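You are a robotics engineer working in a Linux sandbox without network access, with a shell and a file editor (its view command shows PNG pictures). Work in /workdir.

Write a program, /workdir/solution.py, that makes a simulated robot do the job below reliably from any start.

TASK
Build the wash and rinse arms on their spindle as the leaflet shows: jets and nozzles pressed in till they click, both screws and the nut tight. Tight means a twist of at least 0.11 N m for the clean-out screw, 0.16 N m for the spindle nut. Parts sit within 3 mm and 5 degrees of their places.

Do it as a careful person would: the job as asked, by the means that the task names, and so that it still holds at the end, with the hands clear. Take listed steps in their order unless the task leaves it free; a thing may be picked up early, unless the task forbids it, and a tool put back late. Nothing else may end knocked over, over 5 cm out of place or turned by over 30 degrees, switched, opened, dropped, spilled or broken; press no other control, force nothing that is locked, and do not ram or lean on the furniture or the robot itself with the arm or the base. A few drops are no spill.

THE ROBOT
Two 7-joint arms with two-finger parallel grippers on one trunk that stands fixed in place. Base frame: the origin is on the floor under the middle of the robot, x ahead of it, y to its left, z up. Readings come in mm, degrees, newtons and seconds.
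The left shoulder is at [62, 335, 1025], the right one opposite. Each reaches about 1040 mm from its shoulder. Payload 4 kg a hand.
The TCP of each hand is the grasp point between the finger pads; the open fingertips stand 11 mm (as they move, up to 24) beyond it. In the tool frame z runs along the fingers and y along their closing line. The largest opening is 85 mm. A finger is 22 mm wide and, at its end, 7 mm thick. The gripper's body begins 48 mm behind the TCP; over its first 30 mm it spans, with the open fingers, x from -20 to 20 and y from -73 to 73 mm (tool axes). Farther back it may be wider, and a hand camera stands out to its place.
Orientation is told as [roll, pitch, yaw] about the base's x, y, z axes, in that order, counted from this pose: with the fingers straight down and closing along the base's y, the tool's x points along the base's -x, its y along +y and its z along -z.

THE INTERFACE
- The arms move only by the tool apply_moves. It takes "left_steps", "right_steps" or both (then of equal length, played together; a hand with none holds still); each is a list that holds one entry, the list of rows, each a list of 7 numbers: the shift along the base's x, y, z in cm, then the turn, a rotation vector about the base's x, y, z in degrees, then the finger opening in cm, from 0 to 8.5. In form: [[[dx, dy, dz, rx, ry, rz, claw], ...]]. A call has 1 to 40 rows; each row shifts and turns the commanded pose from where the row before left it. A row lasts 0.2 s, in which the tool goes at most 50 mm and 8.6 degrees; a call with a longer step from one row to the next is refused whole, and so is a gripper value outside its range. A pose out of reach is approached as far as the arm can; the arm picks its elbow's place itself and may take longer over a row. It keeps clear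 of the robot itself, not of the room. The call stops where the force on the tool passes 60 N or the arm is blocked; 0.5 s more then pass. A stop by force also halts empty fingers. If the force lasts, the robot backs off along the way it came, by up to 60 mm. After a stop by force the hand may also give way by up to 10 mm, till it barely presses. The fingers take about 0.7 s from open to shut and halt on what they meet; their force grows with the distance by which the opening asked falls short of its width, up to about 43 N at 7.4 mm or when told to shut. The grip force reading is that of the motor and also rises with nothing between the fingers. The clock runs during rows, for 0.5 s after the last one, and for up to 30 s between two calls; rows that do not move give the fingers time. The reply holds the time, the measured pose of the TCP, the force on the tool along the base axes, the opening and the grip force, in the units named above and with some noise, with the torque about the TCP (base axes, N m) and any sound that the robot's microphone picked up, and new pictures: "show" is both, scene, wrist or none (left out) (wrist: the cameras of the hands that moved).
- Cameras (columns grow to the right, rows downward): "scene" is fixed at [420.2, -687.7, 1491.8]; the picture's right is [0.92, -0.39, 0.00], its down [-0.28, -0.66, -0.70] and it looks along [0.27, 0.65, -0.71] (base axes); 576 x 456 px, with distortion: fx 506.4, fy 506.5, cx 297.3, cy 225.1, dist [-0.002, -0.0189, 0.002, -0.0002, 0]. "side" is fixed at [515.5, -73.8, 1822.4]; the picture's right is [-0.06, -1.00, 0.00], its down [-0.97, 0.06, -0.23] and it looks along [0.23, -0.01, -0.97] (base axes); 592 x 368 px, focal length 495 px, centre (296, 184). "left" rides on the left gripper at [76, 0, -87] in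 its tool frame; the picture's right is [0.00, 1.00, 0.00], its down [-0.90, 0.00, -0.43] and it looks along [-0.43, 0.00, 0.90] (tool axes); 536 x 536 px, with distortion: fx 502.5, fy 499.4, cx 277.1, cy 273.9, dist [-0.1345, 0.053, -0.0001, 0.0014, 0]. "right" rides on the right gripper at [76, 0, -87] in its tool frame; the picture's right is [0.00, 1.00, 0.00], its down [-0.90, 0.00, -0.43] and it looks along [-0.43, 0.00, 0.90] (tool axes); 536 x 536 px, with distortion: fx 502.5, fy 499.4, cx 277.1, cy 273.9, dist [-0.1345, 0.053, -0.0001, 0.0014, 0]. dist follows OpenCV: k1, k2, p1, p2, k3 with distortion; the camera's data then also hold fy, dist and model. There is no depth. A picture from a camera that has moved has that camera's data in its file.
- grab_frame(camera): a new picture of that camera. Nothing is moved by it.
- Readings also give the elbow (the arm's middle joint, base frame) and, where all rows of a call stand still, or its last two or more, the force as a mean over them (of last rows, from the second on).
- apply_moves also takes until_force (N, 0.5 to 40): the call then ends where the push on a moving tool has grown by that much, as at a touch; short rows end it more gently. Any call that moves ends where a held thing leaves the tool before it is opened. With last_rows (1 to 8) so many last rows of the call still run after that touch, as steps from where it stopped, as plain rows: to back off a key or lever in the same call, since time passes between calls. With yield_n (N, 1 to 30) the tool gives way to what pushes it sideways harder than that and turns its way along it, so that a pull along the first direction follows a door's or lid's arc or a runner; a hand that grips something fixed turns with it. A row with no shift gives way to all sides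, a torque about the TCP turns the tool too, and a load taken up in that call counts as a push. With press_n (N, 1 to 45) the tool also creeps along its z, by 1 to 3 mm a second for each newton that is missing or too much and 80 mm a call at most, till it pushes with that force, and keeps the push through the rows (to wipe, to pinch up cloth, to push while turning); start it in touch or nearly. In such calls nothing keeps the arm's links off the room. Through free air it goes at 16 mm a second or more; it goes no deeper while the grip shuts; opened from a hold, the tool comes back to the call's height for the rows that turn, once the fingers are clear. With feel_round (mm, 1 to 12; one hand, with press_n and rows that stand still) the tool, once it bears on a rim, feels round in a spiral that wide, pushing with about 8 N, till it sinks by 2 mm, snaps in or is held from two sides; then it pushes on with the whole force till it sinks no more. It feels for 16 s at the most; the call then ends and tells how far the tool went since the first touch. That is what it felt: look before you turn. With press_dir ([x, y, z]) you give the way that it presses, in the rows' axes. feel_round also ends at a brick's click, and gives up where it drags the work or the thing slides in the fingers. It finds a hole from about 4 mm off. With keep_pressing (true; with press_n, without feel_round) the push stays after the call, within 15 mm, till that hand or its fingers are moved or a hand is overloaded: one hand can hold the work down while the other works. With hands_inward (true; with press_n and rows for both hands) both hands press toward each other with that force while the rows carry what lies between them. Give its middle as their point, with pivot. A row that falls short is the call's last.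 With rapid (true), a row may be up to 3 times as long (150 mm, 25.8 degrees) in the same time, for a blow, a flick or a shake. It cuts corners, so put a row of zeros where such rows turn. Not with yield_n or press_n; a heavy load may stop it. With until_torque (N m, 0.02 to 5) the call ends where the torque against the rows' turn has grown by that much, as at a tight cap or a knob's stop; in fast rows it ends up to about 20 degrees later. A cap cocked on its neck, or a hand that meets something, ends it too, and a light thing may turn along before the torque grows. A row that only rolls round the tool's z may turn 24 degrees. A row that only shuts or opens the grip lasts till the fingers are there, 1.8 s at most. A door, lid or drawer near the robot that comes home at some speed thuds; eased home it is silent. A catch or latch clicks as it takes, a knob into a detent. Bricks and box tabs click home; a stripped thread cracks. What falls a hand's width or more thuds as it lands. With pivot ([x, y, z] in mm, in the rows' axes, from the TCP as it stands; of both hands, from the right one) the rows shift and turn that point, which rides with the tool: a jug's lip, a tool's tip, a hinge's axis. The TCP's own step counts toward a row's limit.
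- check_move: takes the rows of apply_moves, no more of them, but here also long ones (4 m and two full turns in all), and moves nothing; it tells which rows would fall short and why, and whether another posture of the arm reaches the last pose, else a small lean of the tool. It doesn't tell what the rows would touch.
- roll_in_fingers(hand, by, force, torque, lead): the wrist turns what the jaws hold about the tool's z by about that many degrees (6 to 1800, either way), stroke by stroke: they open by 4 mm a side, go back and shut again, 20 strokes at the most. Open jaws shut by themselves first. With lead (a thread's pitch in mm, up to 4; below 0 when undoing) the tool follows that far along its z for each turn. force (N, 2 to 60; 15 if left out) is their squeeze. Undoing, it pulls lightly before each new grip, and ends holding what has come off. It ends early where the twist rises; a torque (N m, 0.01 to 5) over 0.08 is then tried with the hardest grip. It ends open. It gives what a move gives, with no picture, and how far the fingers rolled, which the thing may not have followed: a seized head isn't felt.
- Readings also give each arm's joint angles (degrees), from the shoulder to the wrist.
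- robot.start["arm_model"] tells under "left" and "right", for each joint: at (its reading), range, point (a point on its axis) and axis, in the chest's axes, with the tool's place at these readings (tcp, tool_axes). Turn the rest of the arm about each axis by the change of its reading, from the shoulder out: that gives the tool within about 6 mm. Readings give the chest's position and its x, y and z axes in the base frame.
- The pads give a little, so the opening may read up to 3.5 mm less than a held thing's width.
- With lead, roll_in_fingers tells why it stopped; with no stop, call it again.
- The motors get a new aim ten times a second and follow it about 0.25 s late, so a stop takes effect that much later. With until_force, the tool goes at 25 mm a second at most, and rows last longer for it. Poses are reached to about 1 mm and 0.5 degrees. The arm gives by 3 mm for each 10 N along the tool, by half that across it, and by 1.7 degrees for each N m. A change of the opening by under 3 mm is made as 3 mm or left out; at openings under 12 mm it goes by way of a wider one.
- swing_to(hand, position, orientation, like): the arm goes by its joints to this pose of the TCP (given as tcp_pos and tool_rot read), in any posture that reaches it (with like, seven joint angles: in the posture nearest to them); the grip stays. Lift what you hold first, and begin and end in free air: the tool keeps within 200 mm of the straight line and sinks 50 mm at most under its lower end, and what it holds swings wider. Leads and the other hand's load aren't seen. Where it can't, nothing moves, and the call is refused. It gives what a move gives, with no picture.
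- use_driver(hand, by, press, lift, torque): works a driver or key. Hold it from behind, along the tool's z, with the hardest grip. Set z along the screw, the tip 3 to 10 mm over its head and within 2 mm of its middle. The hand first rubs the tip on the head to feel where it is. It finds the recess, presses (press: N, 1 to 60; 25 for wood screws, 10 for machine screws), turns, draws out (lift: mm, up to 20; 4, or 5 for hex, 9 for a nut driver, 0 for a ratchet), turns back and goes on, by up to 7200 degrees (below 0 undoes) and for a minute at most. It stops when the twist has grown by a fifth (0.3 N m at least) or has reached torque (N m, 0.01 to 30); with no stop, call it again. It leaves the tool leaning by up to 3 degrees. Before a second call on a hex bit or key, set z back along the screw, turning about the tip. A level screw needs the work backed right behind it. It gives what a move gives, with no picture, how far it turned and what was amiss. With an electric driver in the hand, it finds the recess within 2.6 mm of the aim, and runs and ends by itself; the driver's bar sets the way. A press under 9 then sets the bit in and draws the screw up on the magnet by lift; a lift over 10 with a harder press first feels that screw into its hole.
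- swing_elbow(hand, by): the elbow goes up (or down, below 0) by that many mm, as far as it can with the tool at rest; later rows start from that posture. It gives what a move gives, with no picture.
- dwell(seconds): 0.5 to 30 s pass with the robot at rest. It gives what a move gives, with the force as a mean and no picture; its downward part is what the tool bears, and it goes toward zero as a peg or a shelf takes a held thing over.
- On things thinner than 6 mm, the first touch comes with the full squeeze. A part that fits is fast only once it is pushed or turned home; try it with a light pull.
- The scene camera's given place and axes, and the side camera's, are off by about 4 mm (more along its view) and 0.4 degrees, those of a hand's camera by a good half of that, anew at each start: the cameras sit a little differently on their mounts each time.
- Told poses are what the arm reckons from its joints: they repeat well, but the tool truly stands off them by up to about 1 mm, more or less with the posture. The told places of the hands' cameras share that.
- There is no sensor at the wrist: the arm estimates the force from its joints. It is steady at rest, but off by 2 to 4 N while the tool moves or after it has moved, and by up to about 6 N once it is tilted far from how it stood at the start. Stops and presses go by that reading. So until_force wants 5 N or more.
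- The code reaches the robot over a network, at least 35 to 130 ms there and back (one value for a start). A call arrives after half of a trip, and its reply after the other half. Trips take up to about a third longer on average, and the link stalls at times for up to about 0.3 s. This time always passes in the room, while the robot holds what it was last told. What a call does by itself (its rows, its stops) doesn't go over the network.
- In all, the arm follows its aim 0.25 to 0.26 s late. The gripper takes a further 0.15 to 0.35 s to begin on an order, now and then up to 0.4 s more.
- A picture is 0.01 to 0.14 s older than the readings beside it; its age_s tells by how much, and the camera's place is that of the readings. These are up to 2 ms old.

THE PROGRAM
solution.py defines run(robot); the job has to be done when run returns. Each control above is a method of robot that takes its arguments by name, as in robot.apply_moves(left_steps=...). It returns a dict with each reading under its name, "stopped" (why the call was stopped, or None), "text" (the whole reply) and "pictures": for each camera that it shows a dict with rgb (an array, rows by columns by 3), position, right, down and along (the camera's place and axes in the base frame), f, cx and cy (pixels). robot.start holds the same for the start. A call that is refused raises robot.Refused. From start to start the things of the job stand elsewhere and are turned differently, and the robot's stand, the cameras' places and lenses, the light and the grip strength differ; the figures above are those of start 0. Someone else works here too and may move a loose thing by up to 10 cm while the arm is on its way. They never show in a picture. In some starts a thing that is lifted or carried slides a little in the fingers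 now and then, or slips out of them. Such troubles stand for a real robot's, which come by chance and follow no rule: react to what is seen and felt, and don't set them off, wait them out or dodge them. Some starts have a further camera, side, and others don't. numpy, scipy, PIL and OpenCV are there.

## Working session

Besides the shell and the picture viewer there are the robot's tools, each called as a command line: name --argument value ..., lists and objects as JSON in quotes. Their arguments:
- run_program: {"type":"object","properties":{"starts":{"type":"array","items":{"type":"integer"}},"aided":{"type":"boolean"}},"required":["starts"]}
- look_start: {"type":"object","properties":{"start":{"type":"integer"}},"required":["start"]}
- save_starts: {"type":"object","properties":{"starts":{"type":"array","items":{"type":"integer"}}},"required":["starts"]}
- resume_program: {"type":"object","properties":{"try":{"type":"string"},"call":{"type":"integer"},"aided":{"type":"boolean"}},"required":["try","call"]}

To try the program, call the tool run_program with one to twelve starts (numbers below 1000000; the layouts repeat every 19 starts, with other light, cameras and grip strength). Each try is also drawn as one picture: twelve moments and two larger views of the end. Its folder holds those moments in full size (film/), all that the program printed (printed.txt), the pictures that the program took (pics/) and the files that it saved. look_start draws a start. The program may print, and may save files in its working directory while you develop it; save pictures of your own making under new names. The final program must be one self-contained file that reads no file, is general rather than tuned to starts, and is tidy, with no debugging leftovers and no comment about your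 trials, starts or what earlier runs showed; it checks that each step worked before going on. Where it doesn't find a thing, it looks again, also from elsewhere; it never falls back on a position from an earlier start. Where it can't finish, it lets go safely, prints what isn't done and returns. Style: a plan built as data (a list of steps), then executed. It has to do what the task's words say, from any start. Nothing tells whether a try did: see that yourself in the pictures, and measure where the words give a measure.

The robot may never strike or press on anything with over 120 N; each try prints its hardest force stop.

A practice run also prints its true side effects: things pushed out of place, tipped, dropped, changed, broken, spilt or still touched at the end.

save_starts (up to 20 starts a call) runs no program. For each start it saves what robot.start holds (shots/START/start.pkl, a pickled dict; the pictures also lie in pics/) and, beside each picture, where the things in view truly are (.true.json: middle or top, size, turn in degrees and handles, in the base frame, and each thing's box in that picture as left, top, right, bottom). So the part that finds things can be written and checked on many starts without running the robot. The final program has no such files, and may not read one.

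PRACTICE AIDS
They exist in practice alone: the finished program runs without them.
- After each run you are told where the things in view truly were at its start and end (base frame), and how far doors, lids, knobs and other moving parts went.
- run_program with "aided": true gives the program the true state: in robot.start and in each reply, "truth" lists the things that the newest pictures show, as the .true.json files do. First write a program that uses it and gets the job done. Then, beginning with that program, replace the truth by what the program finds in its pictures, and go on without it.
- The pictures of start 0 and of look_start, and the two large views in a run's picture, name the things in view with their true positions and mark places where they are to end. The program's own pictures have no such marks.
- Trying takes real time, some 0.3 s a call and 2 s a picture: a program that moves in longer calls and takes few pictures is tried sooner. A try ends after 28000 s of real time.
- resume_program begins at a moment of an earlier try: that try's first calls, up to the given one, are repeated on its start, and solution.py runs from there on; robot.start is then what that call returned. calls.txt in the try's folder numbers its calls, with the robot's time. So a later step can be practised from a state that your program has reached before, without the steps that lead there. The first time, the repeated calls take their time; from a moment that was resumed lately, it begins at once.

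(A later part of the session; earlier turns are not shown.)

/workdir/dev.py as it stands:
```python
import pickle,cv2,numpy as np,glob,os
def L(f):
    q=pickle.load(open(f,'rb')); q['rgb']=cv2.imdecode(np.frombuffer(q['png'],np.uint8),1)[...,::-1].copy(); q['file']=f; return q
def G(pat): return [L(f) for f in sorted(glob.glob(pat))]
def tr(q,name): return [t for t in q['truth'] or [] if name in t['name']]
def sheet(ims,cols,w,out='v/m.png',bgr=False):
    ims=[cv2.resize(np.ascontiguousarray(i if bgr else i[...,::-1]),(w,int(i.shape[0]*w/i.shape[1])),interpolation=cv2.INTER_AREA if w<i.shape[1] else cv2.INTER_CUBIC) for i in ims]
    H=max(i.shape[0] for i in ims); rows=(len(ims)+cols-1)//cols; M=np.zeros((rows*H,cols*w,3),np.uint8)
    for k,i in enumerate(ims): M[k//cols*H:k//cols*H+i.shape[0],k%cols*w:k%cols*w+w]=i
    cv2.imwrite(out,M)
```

```bash
cd /workdir && sed -n 286,480p src/job.py; head -20 runs/050_start1/log.txt; cat runs/050_start1/printed.txt | tail
```

```text
            raise Trouble(f'the {part.name} lies where the fingers cannot take it')
        self.tried.append(pos - rot[:, 2] * 100)
        hand.go((pos + UP * 60, rot, 35), opening=part.diameter + 8)
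        log('hold', ((middle - pos) @ rot).round(1))  #D
        self.grasp(hand, part, middle, pos, rot, 30)
        self.robot.tag = 'regrip'; self.robot.grab_frame(camera=hand.side); self.robot.show(part.name, near=middle)  #D
        self.tried = []
        hand.rise()
        rest = spot + UP * part.depth(lean(0, goal)[:, 2])
        for turn in (0, 30, -30, 60, -60, 90, -90) + (120, -120, 150, -150, 180) * (goal == 0):
            rot = lean(turn + 180 * (goal < 0), tilt)
            pos = hand.carrying(rest, rot)
            if clearance(pos + hand_points(part.diameter) @ rot.T, posts) > 8 and hand.get_over(pos, rot):
                hand.origin = rest, rot
                hand.go((pos + UP * 12, rot, 30))
                self.check_width(hand)
                log('set down', turn, tilt, goal, self.lower(hand, rest[2] - 4, 1.5, limit=5))  #D
                return self.let_go(hand, 30)
        raise Trouble(f'the hand finds no way to set the {part.name} down')

    # ---- rings and arms

    def over_spindle(self, hand, aside=0.0):
        """Bring the held part right over the spindle's tip. A closed one is held aside for the look."""
        part = hand.part
        self.park(self.other(hand))
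        azimuth = bearing(self.spindle - hand.shoulder)
        rot = lean(azimuth, part.tilt)
        for _ in range(4):
            expected = at_height(self.spindle, SPINDLE_TIP + 12 + part.height)
            hand.travel(hand.carrying(expected - heading(azimuth) * aside, rot), rot)
            self.robot.tag = 'tip'  #D
            view = hand.look()
            self.check_hold(hand, view)
            self.sight_spindle(view)
            if gap(self.spindle, hand.held_top() + heading(azimuth) * aside) < 2:
                hand.settle(hand.carrying(at_height(self.spindle, SPINDLE_TIP + 4 + part.height), rot), rot, 0.5)
                return
        raise Trouble(f'the {part.name} does not come over the spindle')

    def lower(self, hand, z, step, limit=8):
        """Lower the held part till its top is at height z or it bears on something. Gives how far it is short."""
        for _ in range(6):
            before = hand.held_top()[2]
            arrived = hand.move((hand.aim + UP * (z - before), None, step), until_force=limit)
            if arrived or hand.held_top()[2] > before - 1 or hand.held_top()[2] < z + 2.5:
                break
        return hand.held_top()[2] - z

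    def feel_in(self, hand, radius, force=6):
        """Feel round with the held part till it drops into its place."""
        hand.play([np.zeros(6)] * 3, press_n=force, press_dir=[0, 0, -1], feel_round=radius)
        hand.aim, hand.aim_rot = hand.pos, hand.rot

    def ease_over(self, hand, edge):
        """Lower the held part slowly past an edge at this height. Where it touches, lift it and try a little aside."""
        self.lower(hand, edge + hand.part.height + 7, 5)
        over, rot = hand.pos, hand.aim_rot
        for aside in [np.zeros(3), *(heading(angle) * radius for radius in (1.6, 3.0) for angle in range(0, 360, 60))]:
            hand.settle(over + aside, rot, 0.3)
            passed = hand.move((hand.aim - UP * 16, None, 1), until_force=5)
            log('ease', aside.round(1), passed, round(hand.held_top()[2] - hand.part.height - edge, 1), hand.force)  #D
            if passed or hand.pos[2] < over[2] - 13:
                return True
            hand.move((at_height(hand.aim, over[2]), None, 4))
        return False

    def slide_down(self, hand):
        """Lower the held part along the spindle. True once it is on its seat."""
        part = hand.part
        if part is WASH_ARM and not self.ease_over(hand, BUSH.seated):
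            return False
        for _ in range(3):
            short = self.lower(hand, part.seated - 1.5, 5) - 1.5
            log('lowered', round(short, 1))  #D
            if short < 4.5:
                return True
            self.feel_in(hand, 3)
        return False

    def stack(self, part):
        """Slide a ring or an arm down the spindle."""
        hand = self.left
        self.take(hand, part)
        self.over_spindle(hand)
        if not self.slide_down(hand):
            hand.go((at_height(hand.aim, CRUISE - 20), None, 15))
            raise Trouble(f'the {part.name} does not go down the spindle')
        self.let_go(hand, 955 - hand.aim[2])

    def see_stacked(self, part):
        """See that a ring or an arm lies on its seat."""
        self.robot.tag = 'placed'  #D
        seat = at_height(self.spindle, part.seated)
        view = self.overlook(self.left, seat, 1130, bearing(self.spindle - self.left.shoulder))
        self.robot.show(part.name, 'stand')  #D
        self.sight_plate(view)
        if part.outline is not None:
            self.angles[part] = self.working_angle(part)
            self.sight_arm(view, part)
        elif view.fit(part.rims, seat, reach=2)[2] < 0.28:
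            raise Trouble(f'the {part.name} is not to be seen on its seat')
        log('seen', part.name, view.fit(part.rims, seat, reach=2)[2])  #D

    # ---- turning the arms

    def working_angle(self, arm):
        """Where a half of this arm points while the right hand fills its holes."""
        return bearing(self.right.shoulder - self.spindle) if arm is WASH_ARM else -62.0

    def least_tilt(self, hand, places, azimuth):
        """The most upright pose in which the shut fingertips reach all these places."""
        for tilt in range(10, 50, 5):
            rot = lean(azimuth, tilt)
            if all(hand.span(place - toe(rot, 0), rot) < LONGEST_SPAN - 8 for place in places):
                break
        return rot

    def push_round(self, arm, by):
        """Push an arm round with the right hand's fingertips, by this angle or as far as one push takes it."""
        hand, way, radius, before = self.right, np.sign(by), 100.0, self.angles[arm]
        toward = bearing(hand.shoulder - self.spindle)
        start = toward + way * ((way * (before - toward) + 85) % 180 - 85)
        by = way * min(abs(by) + self.shortfall, 115 - way * (start - toward))
        z = arm.bar - 13

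        def lead(angle):
            across = np.radians(angle - toward)
            return np.degrees(np.arcsin((12 * abs(np.sin(across)) + 7.5 * abs(np.cos(across)) + arm.breadth / 2) / radius))

        first, last = start - way * (lead(start) + 7), start + by - way * lead(start + by)
        slow = way * max(way * last - 8, way * first)
        angles = [*np.arange(first, slow, way * 4), *np.arange(slow, last, way * 1.2), last]
        places = [at_height(self.spindle, z) + heading(angle) * radius + heading(toward) * 8 for angle in angles]
        rot = self.least_tilt(hand, places, toward + 180)
        path = [place - toe(rot, 0) for place in places]
        self.park(self.left)
        hand.travel(path[0] + UP * (NUT.seated + 5 - z), rot, opening=0)
        if hand.move((path[0], rot, 5), until_force=9):
            hand.move(*[(pos, rot, 45) for pos in path[1:]], until_force=14)
            self.angles[arm] += by
        back = -way * heading(bearing(hand.pos + toe(rot, 0) - self.spindle) + 90) * 5
        hand.go((hand.aim + back, None, 5), (at_height(hand.aim + back, 945), None, 20))
        self.survey()
        self.shortfall = self.shortfall + 2 if abs(self.angles[arm] - before) < 1 else 0.0

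    def turn(self, arm, angle, tolerance, period=360):
        """Turn an arm till its first half points that way (with a period of 180, either half)."""
        for _ in range(7):
            if abs(wrap(angle - self.angles[arm], period)) <= tolerance:
                return
            self.push_round(arm, wrap(angle - self.angles[arm], period))
        raise Trouble(f'the {arm.name} does not turn as it should')

    def present(self, arm, half):
        self.turn(arm, self.working_angle(arm) - 180 * half, 10)

    # ---- screws, jets and nozzles

    def over_hole(self, part, half, radius):
        """Bring the held part right over its hole. Gives the hole's place."""
        hand, arm = self.right, part.arm
        azimuth = bearing(self.spindle - hand.shoulder)
        if arm is RINSE_ARM:
            azimuth = bearing(self.spindle + heading(self.working_angle(arm)) * radius - hand.shoulder)
        rot = lean(azimuth, part.tilt)
        nadir = (rot @ (CAMERA - hand.hold)) * [1, 1, 0]
        for _ in range(3):
            outward = heading(self.angles[arm] + 180 * half)
            hole = at_height(self.spindle, arm.bar) + outward * radius
            pos = hand.carrying(hole + UP * (30 + part.height) - nadir, rot)
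            hand.travel(pos, rot, height=pos[2] if hand.aim[1] < self.spindle[1] - 130 else CRUISE)
            self.robot.tag = 'hole'  #D
            view = hand.look()
            self.check_hold(hand, view)
            hub, angle, score = view.fit(arm.marks, at_height(self.spindle, arm.seated), self.angles[arm], reach=2.5, swing=12, step=0.8)
            guess = at_height(hub, arm.bar) + heading(angle + 180 * half) * radius
            hole, _, hole_score = view.fit(part.hole, guess, reach=2, step=0.3)
            log('hole', hub.round(1), round(angle, 1), round(score, 2), hole.round(2), (hole - guess).round(1), round(hole_score, 2))  #D
            self.robot.show(arm.name)  #D
            if score < 0.2 or hole_score < 0.2:
                raise Moved(f'the hole for the {part.name} is not to be seen')
            self.angles[arm] = angle
            if gap(hole, view.eye) < 10:
                hand.go((hand.carrying(hole + UP * (22 + part.height), rot), rot, 20))
                hand.settle(hand.carrying(hole + UP * (3 + part.height), rot), rot, 0.3)
                log('miss', (hand.held_top() - hole).round(2))  #D
                return hole
        raise Trouble(f'the {part.name} does not come over its hole')

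    def enter(self, part, half, radius):
        """Set a part from the mat into its hole, as deep as it goes freely."""
        hand, arm = self.right, part.arm
        if not hand.part:
            self.present(arm, half)
 615 r 12  [745.1, -193.0, 889.6] [0.5, 75.2, -169.2] F[3.6, 5.5, 2.6] Tz-0.72 w85.2 t1291.4/14  
 616 r 1  [744.9, -193.2, 889.4] [0.6, 75.0, -169.3] F[2.9, 4.2, 2.3] Tz-0.56 w85.2 t1292.1/16  
 618 r 5  [766.0, -230.4, 890.6] [-0.1, 74.9, -130.0] F[2.8, 5.4, 0.7] Tz-0.2 w85.2 t1294.3/24  
 619 r 1  [766.4, -230.9, 890.1] [-0.2, 74.9, -130.2] F[3.1, 6.3, 0.4] Tz-0.19 w85.2 t1295.0/27  
 621 r 4  [793.8, -231.0, 883.3] [-0.8, 69.8, -105.8] F[1.5, 4.3, 0.3] Tz0.0 w85.2 t1296.5/32  
 622 r 1  [794.1, -231.3, 883.8] [-0.6, 69.9, -105.8] F[1.3, 5.6, -0.4] Tz-0.06 w85.2 t1297.3/35  
[ 683.7 -207.   984.1]
[ 728.7 -281.   984.9]
[ 783.8 -284.9  983.8]
    TRUE rinse nozzle [697.0, 11.0, 879.0] 118.0 3 [868.0, 889.0]
    TRUE rinse arm [753.0, -86.0, 863.0] 120.0 2 [847.0, 880.0]
```

View /workdir/runs/050_start1/film.png

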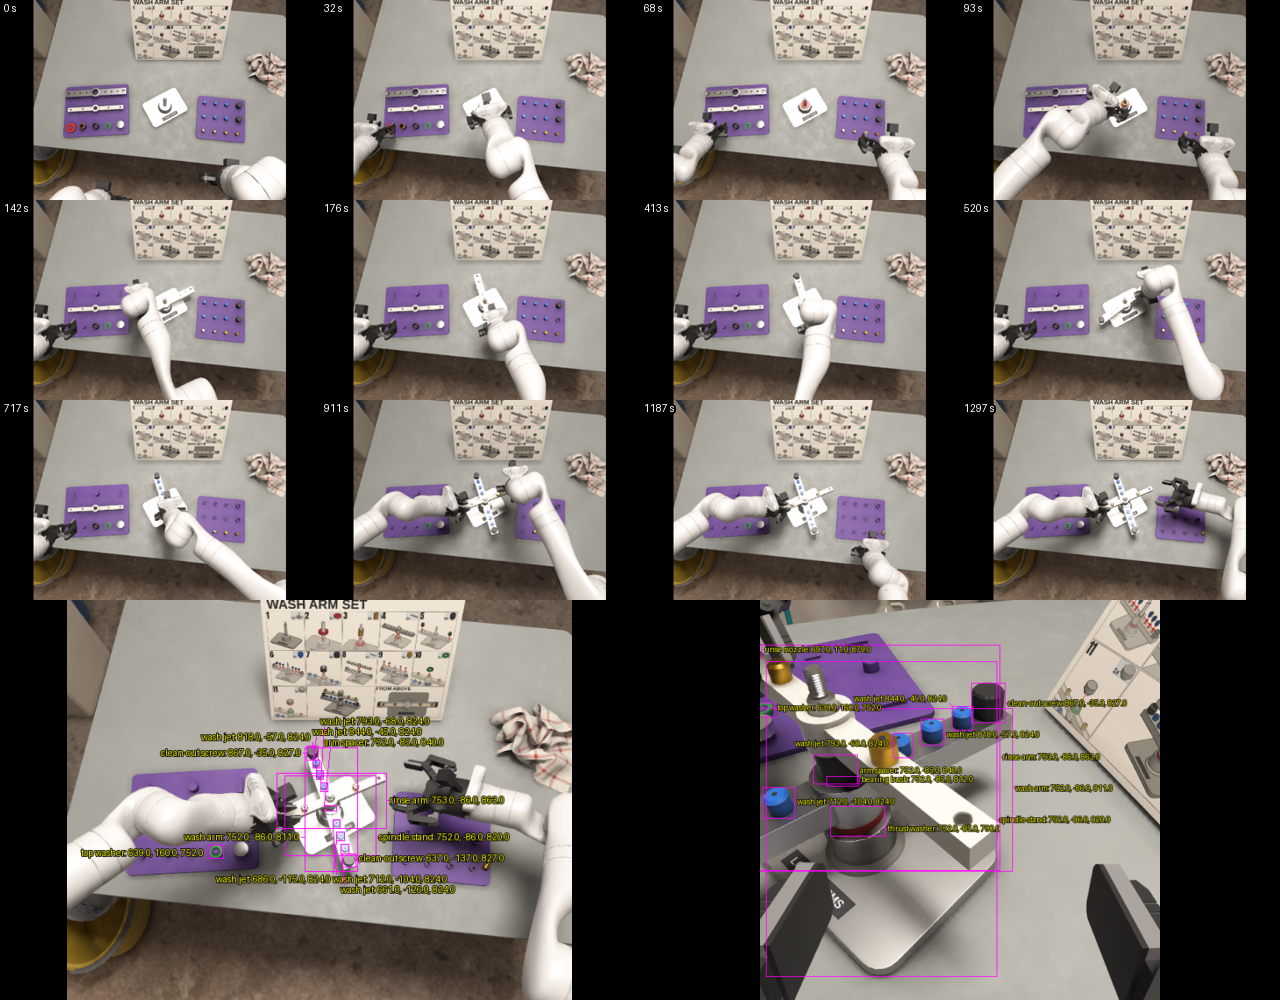

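```bash
cd /workdir && tail -130 runs/049_start1/calls.txt | cut -c1-150 | awk 'NR%3==0'; wc -l runs/049_start1/calls.txt; grep -n "TROUBLE\|entered\|felt\|pressed\|stands\|CLICKED" runs/049_start1/log.txt | tail -50
```

```text
767 1251.8 s apply_moves
770 1259.4 s apply_moves
773 1262.1 s apply_moves
776 1264.1 s grab_frame
779 1268.8 s apply_moves
782 1271.1 s apply_moves
785 1273.4 s apply_moves
788 1281.0 s apply_moves
791 1283.7 s apply_moves
794 1286.1 s apply_moves
797 1290.0 s apply_moves
800 1292.3 s apply_moves
803 1294.6 s apply_moves
806 1302.6 s apply_moves
809 1305.4 s grab_frame
812 1310.1 s apply_moves
815 1312.4 s apply_moves
818 1314.7 s apply_moves
821 1322.3 s apply_moves
824 1325.4 s apply_moves
827 1329.5 s apply_moves
830 1331.8 s apply_moves
833 1334.0 s apply_moves
836 1341.8 s apply_moves
839 1344.4 s apply_moves
842 1346.9 s apply_moves
845 1350.8 s apply_moves
848 1353.2 s apply_moves
851 1360.9 s apply_moves
854 1364.8 s apply_moves
857 1368.8 s apply_moves
860 1371.2 s apply_moves
863 1373.5 s apply_moves
866 1381.1 s apply_moves
869 1384.5 s apply_moves
872 1386.9 s apply_moves
875 1390.8 s apply_moves
878 1393.3 s apply_moves
881 1395.6 s apply_moves
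884 1403.6 s apply_moves
887 1406.2 s apply_moves
890 1411.0 s apply_moves
893 1414.9 s apply_moves
894 runs/049_start1/calls.txt
535:CLICKED True
583:entered 1.8 [-0.   0.  10.9] [-0.4  2.2  7.5]
588:pressed True [ 0.   2.6 14.1] [ 0.1  0.6 -2. ]
596:CLICKED True
722:entered 1.2 [-0.1  0.7 18.3] [0.  1.3 5.1]
726:felt -2.0 [ 0.3  0.9 15.1] [-2.8  1.4  9.1]
734:pressed False [ 1.7  3.8 29. ] [-0.2  1.4 -3.8]
747:stands [0.5 2.  2. ] 0.65 [ 780.9 -136.3  886. ]
755:pressed True [-0.2 -3.2 20.6] [-1.6 -0.3  0.1]
760:CLICKED True
789:entered 0.7 [ 0.  1. 17.] [-1.3  2.   4.5]
793:felt -5.2 [ 0.2  1.1 11.1] [-0.6  2.8  8.6]
796:pressed True [ 0.8  5.6 12.5] [-0.5  1.9 -3.5]
805:CLICKED True
865:entered 1.4 [-0.1 -0.1 18.5] [-1.   2.4  5.3]
869:felt -0.5 [ 0.1  0.2 16.6] [-0.1 -0.1  8.8]
877:pressed False [ 3.5  4.  29. ] [ 0.3  0.8 -3.3]
890:stands [0.4 2.  2. ] 0.62 [ 781.2 -136.1  886. ]
901:pressed True [-1.3  3.3  3.4] [-0.1 -1.8 -0. ]
906:CLICKED True
924:TROUBLE the rinse nozzle has slipped out of the fingers
961:TROUBLE the hand finds no way to set the rinse nozzle down
963:TROUBLE the rinse nozzle has slipped out of the fingers
1046:entered 1.8 [ 0.3  0.5 18.1] [0.1 3.5 4.9]
1050:felt -3.5 [-0.3  0.5 12.8] [-0.2  3.1  1.7]
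1051:pressed False [-0.2  3.1  1.7] [-0.7  1.4  0.8]
1063:stands [-0.7  1.1  2. ] 0.63 [ 806.9 -184.9  886. ]
1075:pressed False [-2.1  1.6  3.2] [0.2 1.4 0.4]
1081:stands [-0.2  1.3  2. ] 0.53 [ 806.6 -183.7  886. ]
1093:pressed False [-1.2  1.2  3.9] [0.1 1.1 0.2]
1099:stands [0.1 1.  2. ] 0.5 [ 806.7 -182.7  886. ]
1112:pressed False [-2.6  2.5  4.5] [ 0.7  0.1 -0.1]
1117:CLICKED False
1118:TROUBLE the rinse nozzle does not click
1121:stands [0.7 0.  2. ] 0.52 [ 807.4 -182.7  886. ]
1134:pressed False [-0.3  1.2  3.1] [0.6 0.1 0.3]
1139:stands [0.2 0.2 2. ] 0.53 [ 807.6 -182.5  886. ]
1152:pressed False [0.2 1.7 4.2] [-0.3  0.   0.2]
1157:stands [-0.2  0.2  2. ] 0.5 [ 807.5 -182.2  886. ]
1169:pressed False [-0.9  1.2  3.2] [ 1.1  0.3 -0.3]
1174:CLICKED False
1175:TROUBLE the rinse nozzle does not click
1178:stands [1.  0.3 2. ] 0.52 [ 808.5 -181.9  886. ]
1189:pressed False [-1.3  0.9  2.6] [1.5 0.6 0.1]
1194:stands [1.1 0.3 2. ] 0.51 [ 809.6 -181.6  886. ]
1207:pressed False [0.9 1.3 3.4] [0.1 0.4 0.1]
1212:stands [0.2 0.9 2. ] 0.5 [ 809.8 -180.7  886. ]
1225:pressed False [0.1 2.7 3.1] [ 0.7  0.6 -0.5]
1230:CLICKED False
1231:TROUBLE the rinse nozzle does not click
```

```bash
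cd /workdir && sed -n 1030,1122p runs/049_start1/log.txt | cut -c1-200; sed -n 740,795p runs/049_start1/calls.txt | cut -c1-80 | paste - - - 
```

```text
    TRUE rinse nozzle [698.0, 12.0, 874.0] 116.0 1 [864.0, 884.0]
 724 r 10  [765.1, -192.3, 937.9] [0.1, 19.9, -168.6] F[2.2, 2.9, -0.6] Tz-0.09 w13.9 t1197.4/1889  
 725 r 1  [765.1, -192.4, 937.9] [0.1, 19.9, -168.6] F[2.5, 2.8, 0.1] Tz-0.08 w13.9 t1198.2/1890  
slid [0.8 0.1 2.2] -0.0
held rinse nozzle shift [-0.09 -0.14  0.  ] 0.5 [ 764.4 -192.8  921.7]
    TRUE rinse nozzle [698.0, 12.0, 874.0] 116.0 1 [864.0, 884.0]
hole [752.5 -87.5 875. ] 119.0 0.35 [ 807.13 -185.2   872.  ] [0.3 0.2 0. ] 0.3
    TRUE rinse arm [752.0, -86.0, 863.0] 119.0 0 [851.0, 876.0]
 727 r 3  [808.1, -185.1, 929.3] [0.2, 20.0, -168.6] F[0.7, 2.0, 1.7] Tz-0.07 w13.9 t1199.7/1896  
 728 r 4  [807.3, -184.9, 911.0] [0.2, 20.0, -168.6] F[1.9, 2.9, 1.5] Tz-0.11 w13.9 t1201.2/1899  
 729 r 1  [808.4, -184.9, 911.2] [0.2, 20.0, -168.6] F[2.0, 2.8, 0.5] Tz-0.01 w13.9 t1202.0/1901  
 730 r 1  [808.3, -184.8, 911.3] [0.2, 20.0, -168.6] F[2.0, 2.8, 0.5] Tz-0.02 w13.9 t1202.7/1903  
 731 r 1  [807.4, -184.8, 911.2] [0.2, 20.0, -168.6] F[1.4, 1.6, 1.5] Tz-0.01 w13.9 t1203.5/1905  
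miss [-0.44 -0.04 23.  ]
 732 r 5  [808.1, -184.3, 906.4] [0.1, 20.2, -168.5] F[0.1, 3.4, 4.8] Tz0.01 w13.9 t1205.1/1910  
 733 r 1  [808.1, -184.3, 906.3] [0.1, 20.2, -168.5] F[0.1, 3.5, 4.9] Tz0.01 w13.9 t1205.8/1912  
entered 1.8 [ 0.3  0.5 18.1] [0.1 3.5 4.9]
    TRUE rinse nozzle [697.0, 11.0, 875.0] 117.0 2 [865.0, 886.0]
    TRUE rinse arm [753.0, -86.0, 863.0] 119.0 1 [850.0, 876.0]
 735 r 3 {'press_n': 9, 'press_dir': [0, 0, -1], 'feel_round': 2} [807.4, -184.3, 901.0] [0.0, 20.7, -167.5] F[-0.2, 3.1, 1.7] Tz-0.09 w13.9 t1217.7/1950 the right tool went since the first touch: [-0
felt -3.5 [-0.3  0.5 12.8] [-0.2  3.1  1.7]
pressed False [-0.2  3.1  1.7] [-0.7  1.4  0.8]
 736 r 1  [807.4, -184.3, 901.1] [0.0, 20.7, -167.5] F[-0.1, 3.0, 1.4] Tz-0.07 w13.9 t1218.5/1951  
    TRUE rinse nozzle [698.0, 12.0, 879.0] 117.0 3 [868.0, 889.0]
    TRUE rinse arm [753.0, -86.0, 863.0] 119.0 2 [847.0, 880.0]
 738 r 1  [807.4, -184.3, 901.1] [0.0, 20.7, -167.5] F[-0.1, 2.9, 1.5] Tz-0.08 w13.9 t1219.3/1954  
slid [1.6 0.2 4.6] -0.01
held rinse nozzle shift [-0.13 -0.14  0.  ] 0.46 [ 806.8 -184.8  884.9]
    TRUE rinse nozzle [698.0, 12.0, 879.0] 117.0 3 [868.0, 889.0]
 740 r 1  [807.4, -184.3, 901.0] [0.0, 20.7, -167.5] F[0.3, 2.9, 0.8] Tz-0.07 w30.5 t1220.7/1958  
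 741 r 3  [807.1, -184.3, 931.6] [0.0, 20.6, -167.6] F[0.5, 1.9, -1.3] Tz-0.09 w30.5 t1221.9/1961  
 742 r 3  [758.3, -196.8, 936.1] [-0.1, 15.2, -167.5] F[1.7, 0.7, 0.5] Tz0.03 w30.5 t1223.0/1964  
 743 r 1  [758.1, -196.9, 935.8] [-0.1, 15.1, -167.5] F[0.8, 0.9, 0.4] Tz0.01 w30.5 t1223.8/1966  
stands [-0.7  1.1  2. ] 0.63 [ 806.9 -184.9  886. ]
    TRUE rinse nozzle [698.0, 12.0, 879.0] 117.0 3 [868.0, 889.0]
 745 r 5  [809.1, -184.2, 923.1] [-0.1, 15.0, -167.6] F[2.8, 1.9, 0.4] Tz-0.01 w0.0 t1225.5/1971  
 746 r 9  [809.3, -184.8, 913.2] [0.0, 15.3, -167.5] F[2.3, 2.0, 6.6] Tz0.06 w0.0 t1227.8/1979  
 747 r 1  [809.3, -184.7, 913.2] [0.0, 15.3, -167.5] F[2.5, 2.1, 6.6] Tz0.08 w0.0 t1228.6/1981  
 748 r 1  [809.5, -184.6, 913.0] [0.1, 15.5, -167.5] F[2.3, 1.1, 10.0] Tz0.09 w0.0 t1229.4/1984  
 749 r 1  [808.6, -184.6, 912.4] [0.1, 15.8, -167.5] F[2.1, 1.6, 12.2] Tz0.03 w0.0 t1230.1/1986  
 750 r 1  [809.0, -184.1, 912.1] [0.2, 15.9, -167.5] F[0.6, 0.6, 16.6] Tz0.02 w0.0 t1230.9/1989  
 751 r 1  [807.1, -184.6, 910.7] [0.1, 15.9, -167.5] F[-1.2, 0.1, 18.7] Tz0.0 w0.0 t1231.7/1992  
 752 r 1  [807.6, -184.2, 910.5] [0.1, 15.9, -167.4] F[-3.4, 0.0, 22.6] Tz0.04 w0.0 t1232.4/1995  
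 753 r 1  [808.0, -184.2, 910.1] [0.1, 16.2, -167.4] F[-4.1, 0.4, 26.4] Tz0.02 w0.0 t1233.2/1998  
 754 r 25 {'press_n': 45, 'press_dir': [-0.1, 0.0, -1.0]} [807.9, -183.3, 910.1] [0.2, 17.3, -167.3] F[-2.1, 1.6, 3.2] Tz-0.01 w0.0 t1239.3/2022  STOP hand): the arm was blocked; the commanded pose is
pressed False [-2.1  1.6  3.2] [0.2 1.4 0.4]
 755 r 1  [809.7, -183.8, 910.8] [0.1, 17.4, -167.3] F[-2.8, 3.5, 5.4] Tz-0.04 w0.0 t1240.0/2024  
 756 r 3  [810.4, -185.3, 938.8] [0.2, 17.5, -167.3] F[1.6, 3.2, 1.0] Tz-0.18 w0.0 t1241.2/2029  
 757 r 1  [810.6, -185.0, 938.0] [0.1, 17.5, -167.3] F[1.7, 3.3, 1.0] Tz-0.16 w0.0 t1242.0/2031  
 758 r 3  [757.0, -195.5, 936.2] [-0.2, 15.0, -167.5] F[1.4, 0.3, 0.2] Tz0.08 w0.0 t1243.1/2036  
 759 r 1  [757.3, -195.9, 936.6] [-0.2, 14.9, -167.5] F[1.8, 3.6, 1.4] Tz-0.08 w0.0 t1243.9/2038  
stands [-0.2  1.3  2. ] 0.53 [ 806.6 -183.7  886. ]
    TRUE rinse nozzle [696.0, 10.0, 879.0] 118.0 3 [868.0, 889.0]
 761 r 5  [806.4, -183.8, 923.5] [-0.2, 14.9, -167.5] F[2.9, 1.1, 1.0] Tz-0.05 w0.0 t1245.6/2043  
 762 r 9  [806.7, -183.5, 910.0] [-0.1, 15.1, -167.5] F[0.5, 4.0, 4.4] Tz-0.14 w0.0 t1247.9/2050  
 763 r 1  [806.7, -183.5, 910.0] [-0.1, 15.1, -167.4] F[0.6, 4.1, 4.5] Tz-0.13 w0.0 t1248.7/2052  
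 764 r 1  [806.6, -183.5, 909.9] [-0.1, 15.4, -167.4] F[2.2, 3.3, 7.6] Tz-0.11 w0.0 t1249.5/2054  
 765 r 1  [806.5, -183.5, 909.8] [0.0, 15.7, -167.4] F[2.1, 3.8, 12.4] Tz-0.16 w0.0 t1250.2/2057  
 766 r 1  [806.5, -183.5, 909.7] [0.0, 15.9, -167.4] F[1.4, 3.1, 16.3] Tz-0.12 w0.0 t1251.0/2059  
 767 r 1  [806.4, -183.4, 909.6] [0.1, 16.2, -167.4] F[2.0, 1.1, 20.3] Tz-0.11 w0.0 t1251.8/2062  
 768 r 1  [806.2, -183.4, 909.5] [0.1, 16.5, -167.4] F[2.4, 0.8, 23.5] Tz-0.07 w0.0 t1252.5/2065  
 769 r 1  [805.7, -183.3, 909.4] [0.1, 16.8, -167.4] F[3.2, 0.2, 26.5] Tz-0.09 w0.0 t1253.3/2067  
 770 r 25 {'press_n': 45, 'press_dir': [-0.2, 0.0, -1.0]} [804.9, -182.8, 909.2] [0.4, 18.0, -167.3] F[-1.2, 1.2, 3.9] Tz-0.1 w0.0 t1259.4/2089  STOP hand): the arm was blocked; the commanded pose is 
pressed False [-1.2  1.2  3.9] [0.1 1.1 0.2]
 771 r 1  [807.2, -183.1, 910.2] [0.3, 18.1, -167.3] F[0.1, 3.1, 3.2] Tz-0.31 w0.0 t1260.1/2091  
 772 r 3  [807.9, -184.3, 938.0] [0.3, 18.1, -167.4] F[1.0, 2.4, -1.8] Tz-0.15 w0.0 t1261.3/2095  
 773 r 1  [807.7, -184.0, 938.2] [0.3, 18.1, -167.3] F[0.4, 2.7, -1.5] Tz-0.15 w0.0 t1262.1/2098  
 774 r 3  [757.4, -194.3, 934.2] [-0.2, 15.3, -167.5] F[2.5, 3.9, 0.9] Tz-0.25 w0.0 t1263.2/2105  
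 775 r 1  [757.5, -195.2, 934.0] [-0.1, 15.2, -167.5] F[1.1, 4.6, 1.8] Tz-0.23 w0.0 t1264.0/2107  
stands [0.1 1.  2. ] 0.5 [ 806.7 -182.7  886. ]
    TRUE rinse nozzle [696.0, 10.0, 878.0] 118.0 3 [868.0, 889.0]
 777 r 5  [810.4, -182.1, 924.1] [-0.1, 14.9, -167.5] F[0.4, 0.9, 0.4] Tz-0.04 w0.0 t1265.7/2115  
 778 r 9  [810.6, -181.9, 910.8] [0.0, 15.0, -167.5] F[-0.4, 2.6, 3.2] Tz-0.11 w0.0 t1268.1/2123  
 779 r 1  [810.7, -181.9, 910.8] [0.0, 15.0, -167.4] F[-0.3, 2.5, 3.3] Tz-0.1 w0.0 t1268.8/2125  
 780 r 1  [810.5, -182.0, 910.7] [0.0, 15.3, -167.5] F[1.6, 2.2, 7.4] Tz-0.09 w0.0 t1269.6/2128  
 781 r 1  [810.7, -181.8, 910.5] [0.1, 15.5, -167.4] F[0.4, 1.3, 11.1] Tz-0.01 w0.0 t1270.4/2130  
 782 r 1  [810.7, -181.8, 910.4] [0.2, 15.7, -167.4] F[0.2, 1.1, 15.3] Tz-0.04 w0.0 t1271.1/2133  
 783 r 1  [810.4, -181.9, 910.3] [0.2, 16.2, -167.4] F[2.4, 2.3, 17.4] Tz-0.12 w0.0 t1271.9/2135  
 784 r 1  [810.4, -181.7, 910.1] [0.3, 16.3, -167.4] F[1.2, 1.3, 21.6] Tz-0.07 w0.0 t1272.7/2138  
 785 r 1  [810.4, -181.7, 910.1] [0.3, 16.6, -167.4] F[3.0, -0.2, 25.7] Tz-0.06 w0.0 t1273.4/2141  
 786 r 1  [810.3, -181.7, 910.0] [0.4, 16.9, -167.3] F[2.5, -0.1, 29.9] Tz-0.04 w0.0 t1274.2/2144  
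 787 r 25 {'press_n': 45, 'press_dir': [-0.2, 0.1, -1.0]} [809.9, -181.7, 910.2] [0.7, 17.7, -167.3] F[-2.6, 2.5, 4.5] Tz-0.19 w0.0 t1280.3/2167  STOP hand): the arm was blocked; the commanded pose is
pressed False [-2.6  2.5  4.5] [ 0.7  0.1 -0.1]
 788 r 1  [811.0, -181.7, 911.0] [0.6, 17.7, -167.3] F[-1.6, 2.2, 3.4] Tz-0.14 w0.0 t1281.0/2170  
 789 r 3  [811.6, -182.1, 939.5] [0.5, 17.8, -167.4] F[3.0, 2.2, -1.0] Tz-0.18 w0.0 t1282.2/2174  
    TRUE rinse nozzle [695.0, 10.0, 879.0] 119.0 3 [868.0, 889.0]
    TRUE rinse arm [753.0, -85.0, 863.0] 121.0 2 [846.0, 880.0]
CLICKED False
TROUBLE the rinse nozzle does not click
 791 r 3  [757.7, -193.8, 934.5] [0.1, 15.0, -167.5] F[2.3, 1.8, -0.5] Tz-0.07 w0.0 t1283.7/2181  
 792 r 1  [758.0, -194.0, 934.4] [0.2, 14.9, -167.5] F[2.3, 1.8, -0.5] Tz-0.07 w0.0 t1284.4/2184  
stands [0.7 0.  2. ] 0.52 [ 807.4 -182.7  886. ]
    TRUE rinse nozzle [695.0, 10.0, 879.0] 119.0 3 [868.0, 889.0]
740 1220.7 s apply_moves	741 1221.9 s apply_moves	742 1223.0 s apply_moves
743 1223.8 s apply_moves	744 1223.9 s grab_frame	745 1225.5 s apply_moves
746 1227.8 s apply_moves	747 1228.6 s apply_moves	748 1229.4 s apply_moves
749 1230.1 s apply_moves	750 1230.9 s apply_moves	751 1231.7 s apply_moves
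752 1232.4 s apply_moves	753 1233.2 s apply_moves	754 1239.3 s apply_moves
755 1240.0 s apply_moves	756 1241.2 s apply_moves	757 1242.0 s apply_moves
758 1243.1 s apply_moves	759 1243.9 s apply_moves	760 1244.0 s grab_frame
761 1245.6 s apply_moves	762 1247.9 s apply_moves	763 1248.7 s apply_moves
764 1249.5 s apply_moves	765 1250.2 s apply_moves	766 1251.0 s apply_moves
767 1251.8 s apply_moves	768 1252.5 s apply_moves	769 1253.3 s apply_moves
770 1259.4 s apply_moves	771 1260.1 s apply_moves	772 1261.3 s apply_moves
773 1262.1 s apply_moves	774 1263.2 s apply_moves	775 1264.0 s apply_moves
776 1264.1 s grab_frame	777 1265.7 s apply_moves	778 1268.1 s apply_moves
779 1268.8 s apply_moves	780 1269.6 s apply_moves	781 1270.4 s apply_moves
782 1271.1 s apply_moves	783 1271.9 s apply_moves	784 1272.7 s apply_moves
785 1273.4 s apply_moves	786 1274.2 s apply_moves	787 1280.3 s apply_moves
788 1281.0 s apply_moves	789 1282.2 s apply_moves	790 1282.3 s grab_frame
791 1283.7 s apply_moves	792 1284.4 s apply_moves	793 1284.5 s grab_frame
794 1286.1 s apply_moves	795 1288.5 s apply_moves	
```

```bash
cd /workdir && ls runs/049_start1/p7[2-9]*.pkl runs/049_start1/p8*.pkl; cat > stuck.py <<'E'
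from vt import *
import glob,sys,re
def load(f):
    q=pickle.load(open(f,'rb')); q['file']=f; q['rgb']=cv2.imdecode(np.frombuffer(q['png'],np.uint8),1)[...,::-1]; return q
ims=[]
for n in (726,734,737,744,760,790):
    f=glob.glob(f'runs/049_start1/p{n}_*.pkl')
    if not f: continue
    q=load(f[0]); ims.append(np.ascontiguousarray(q['rgb']))
while len(ims)%3: ims.append(ims[0]*0)
cv2.imwrite('v/m.png',np.vstack([np.hstack(ims[i:i+3]) for i in range(0,len(ims),3)])[...,::-1])
E
python stuck.py
```

```text
runs/049_start1/p723_r_held.pkl
runs/049_start1/p726_r_hole.pkl
runs/049_start1/p734_r_entered.pkl
runs/049_start1/p737_r_pressed.pkl
runs/049_start1/p739_r_held.pkl
runs/049_start1/p744_r_stands.pkl
runs/049_start1/p760_r_stands.pkl
runs/049_start1/p776_r_stands.pkl
runs/049_start1/p790_r_done.pkl
runs/049_start1/p793_r_stands.pkl
runs/049_start1/p809_r_stands.pkl
runs/049_start1/p825_r_stands.pkl
runs/049_start1/p838_r_done.pkl
runs/049_start1/p841_r_stands.pkl
runs/049_start1/p855_r_stands.pkl
runs/049_start1/p871_r_stands.pkl
runs/049_start1/p885_r_done.pkl
```

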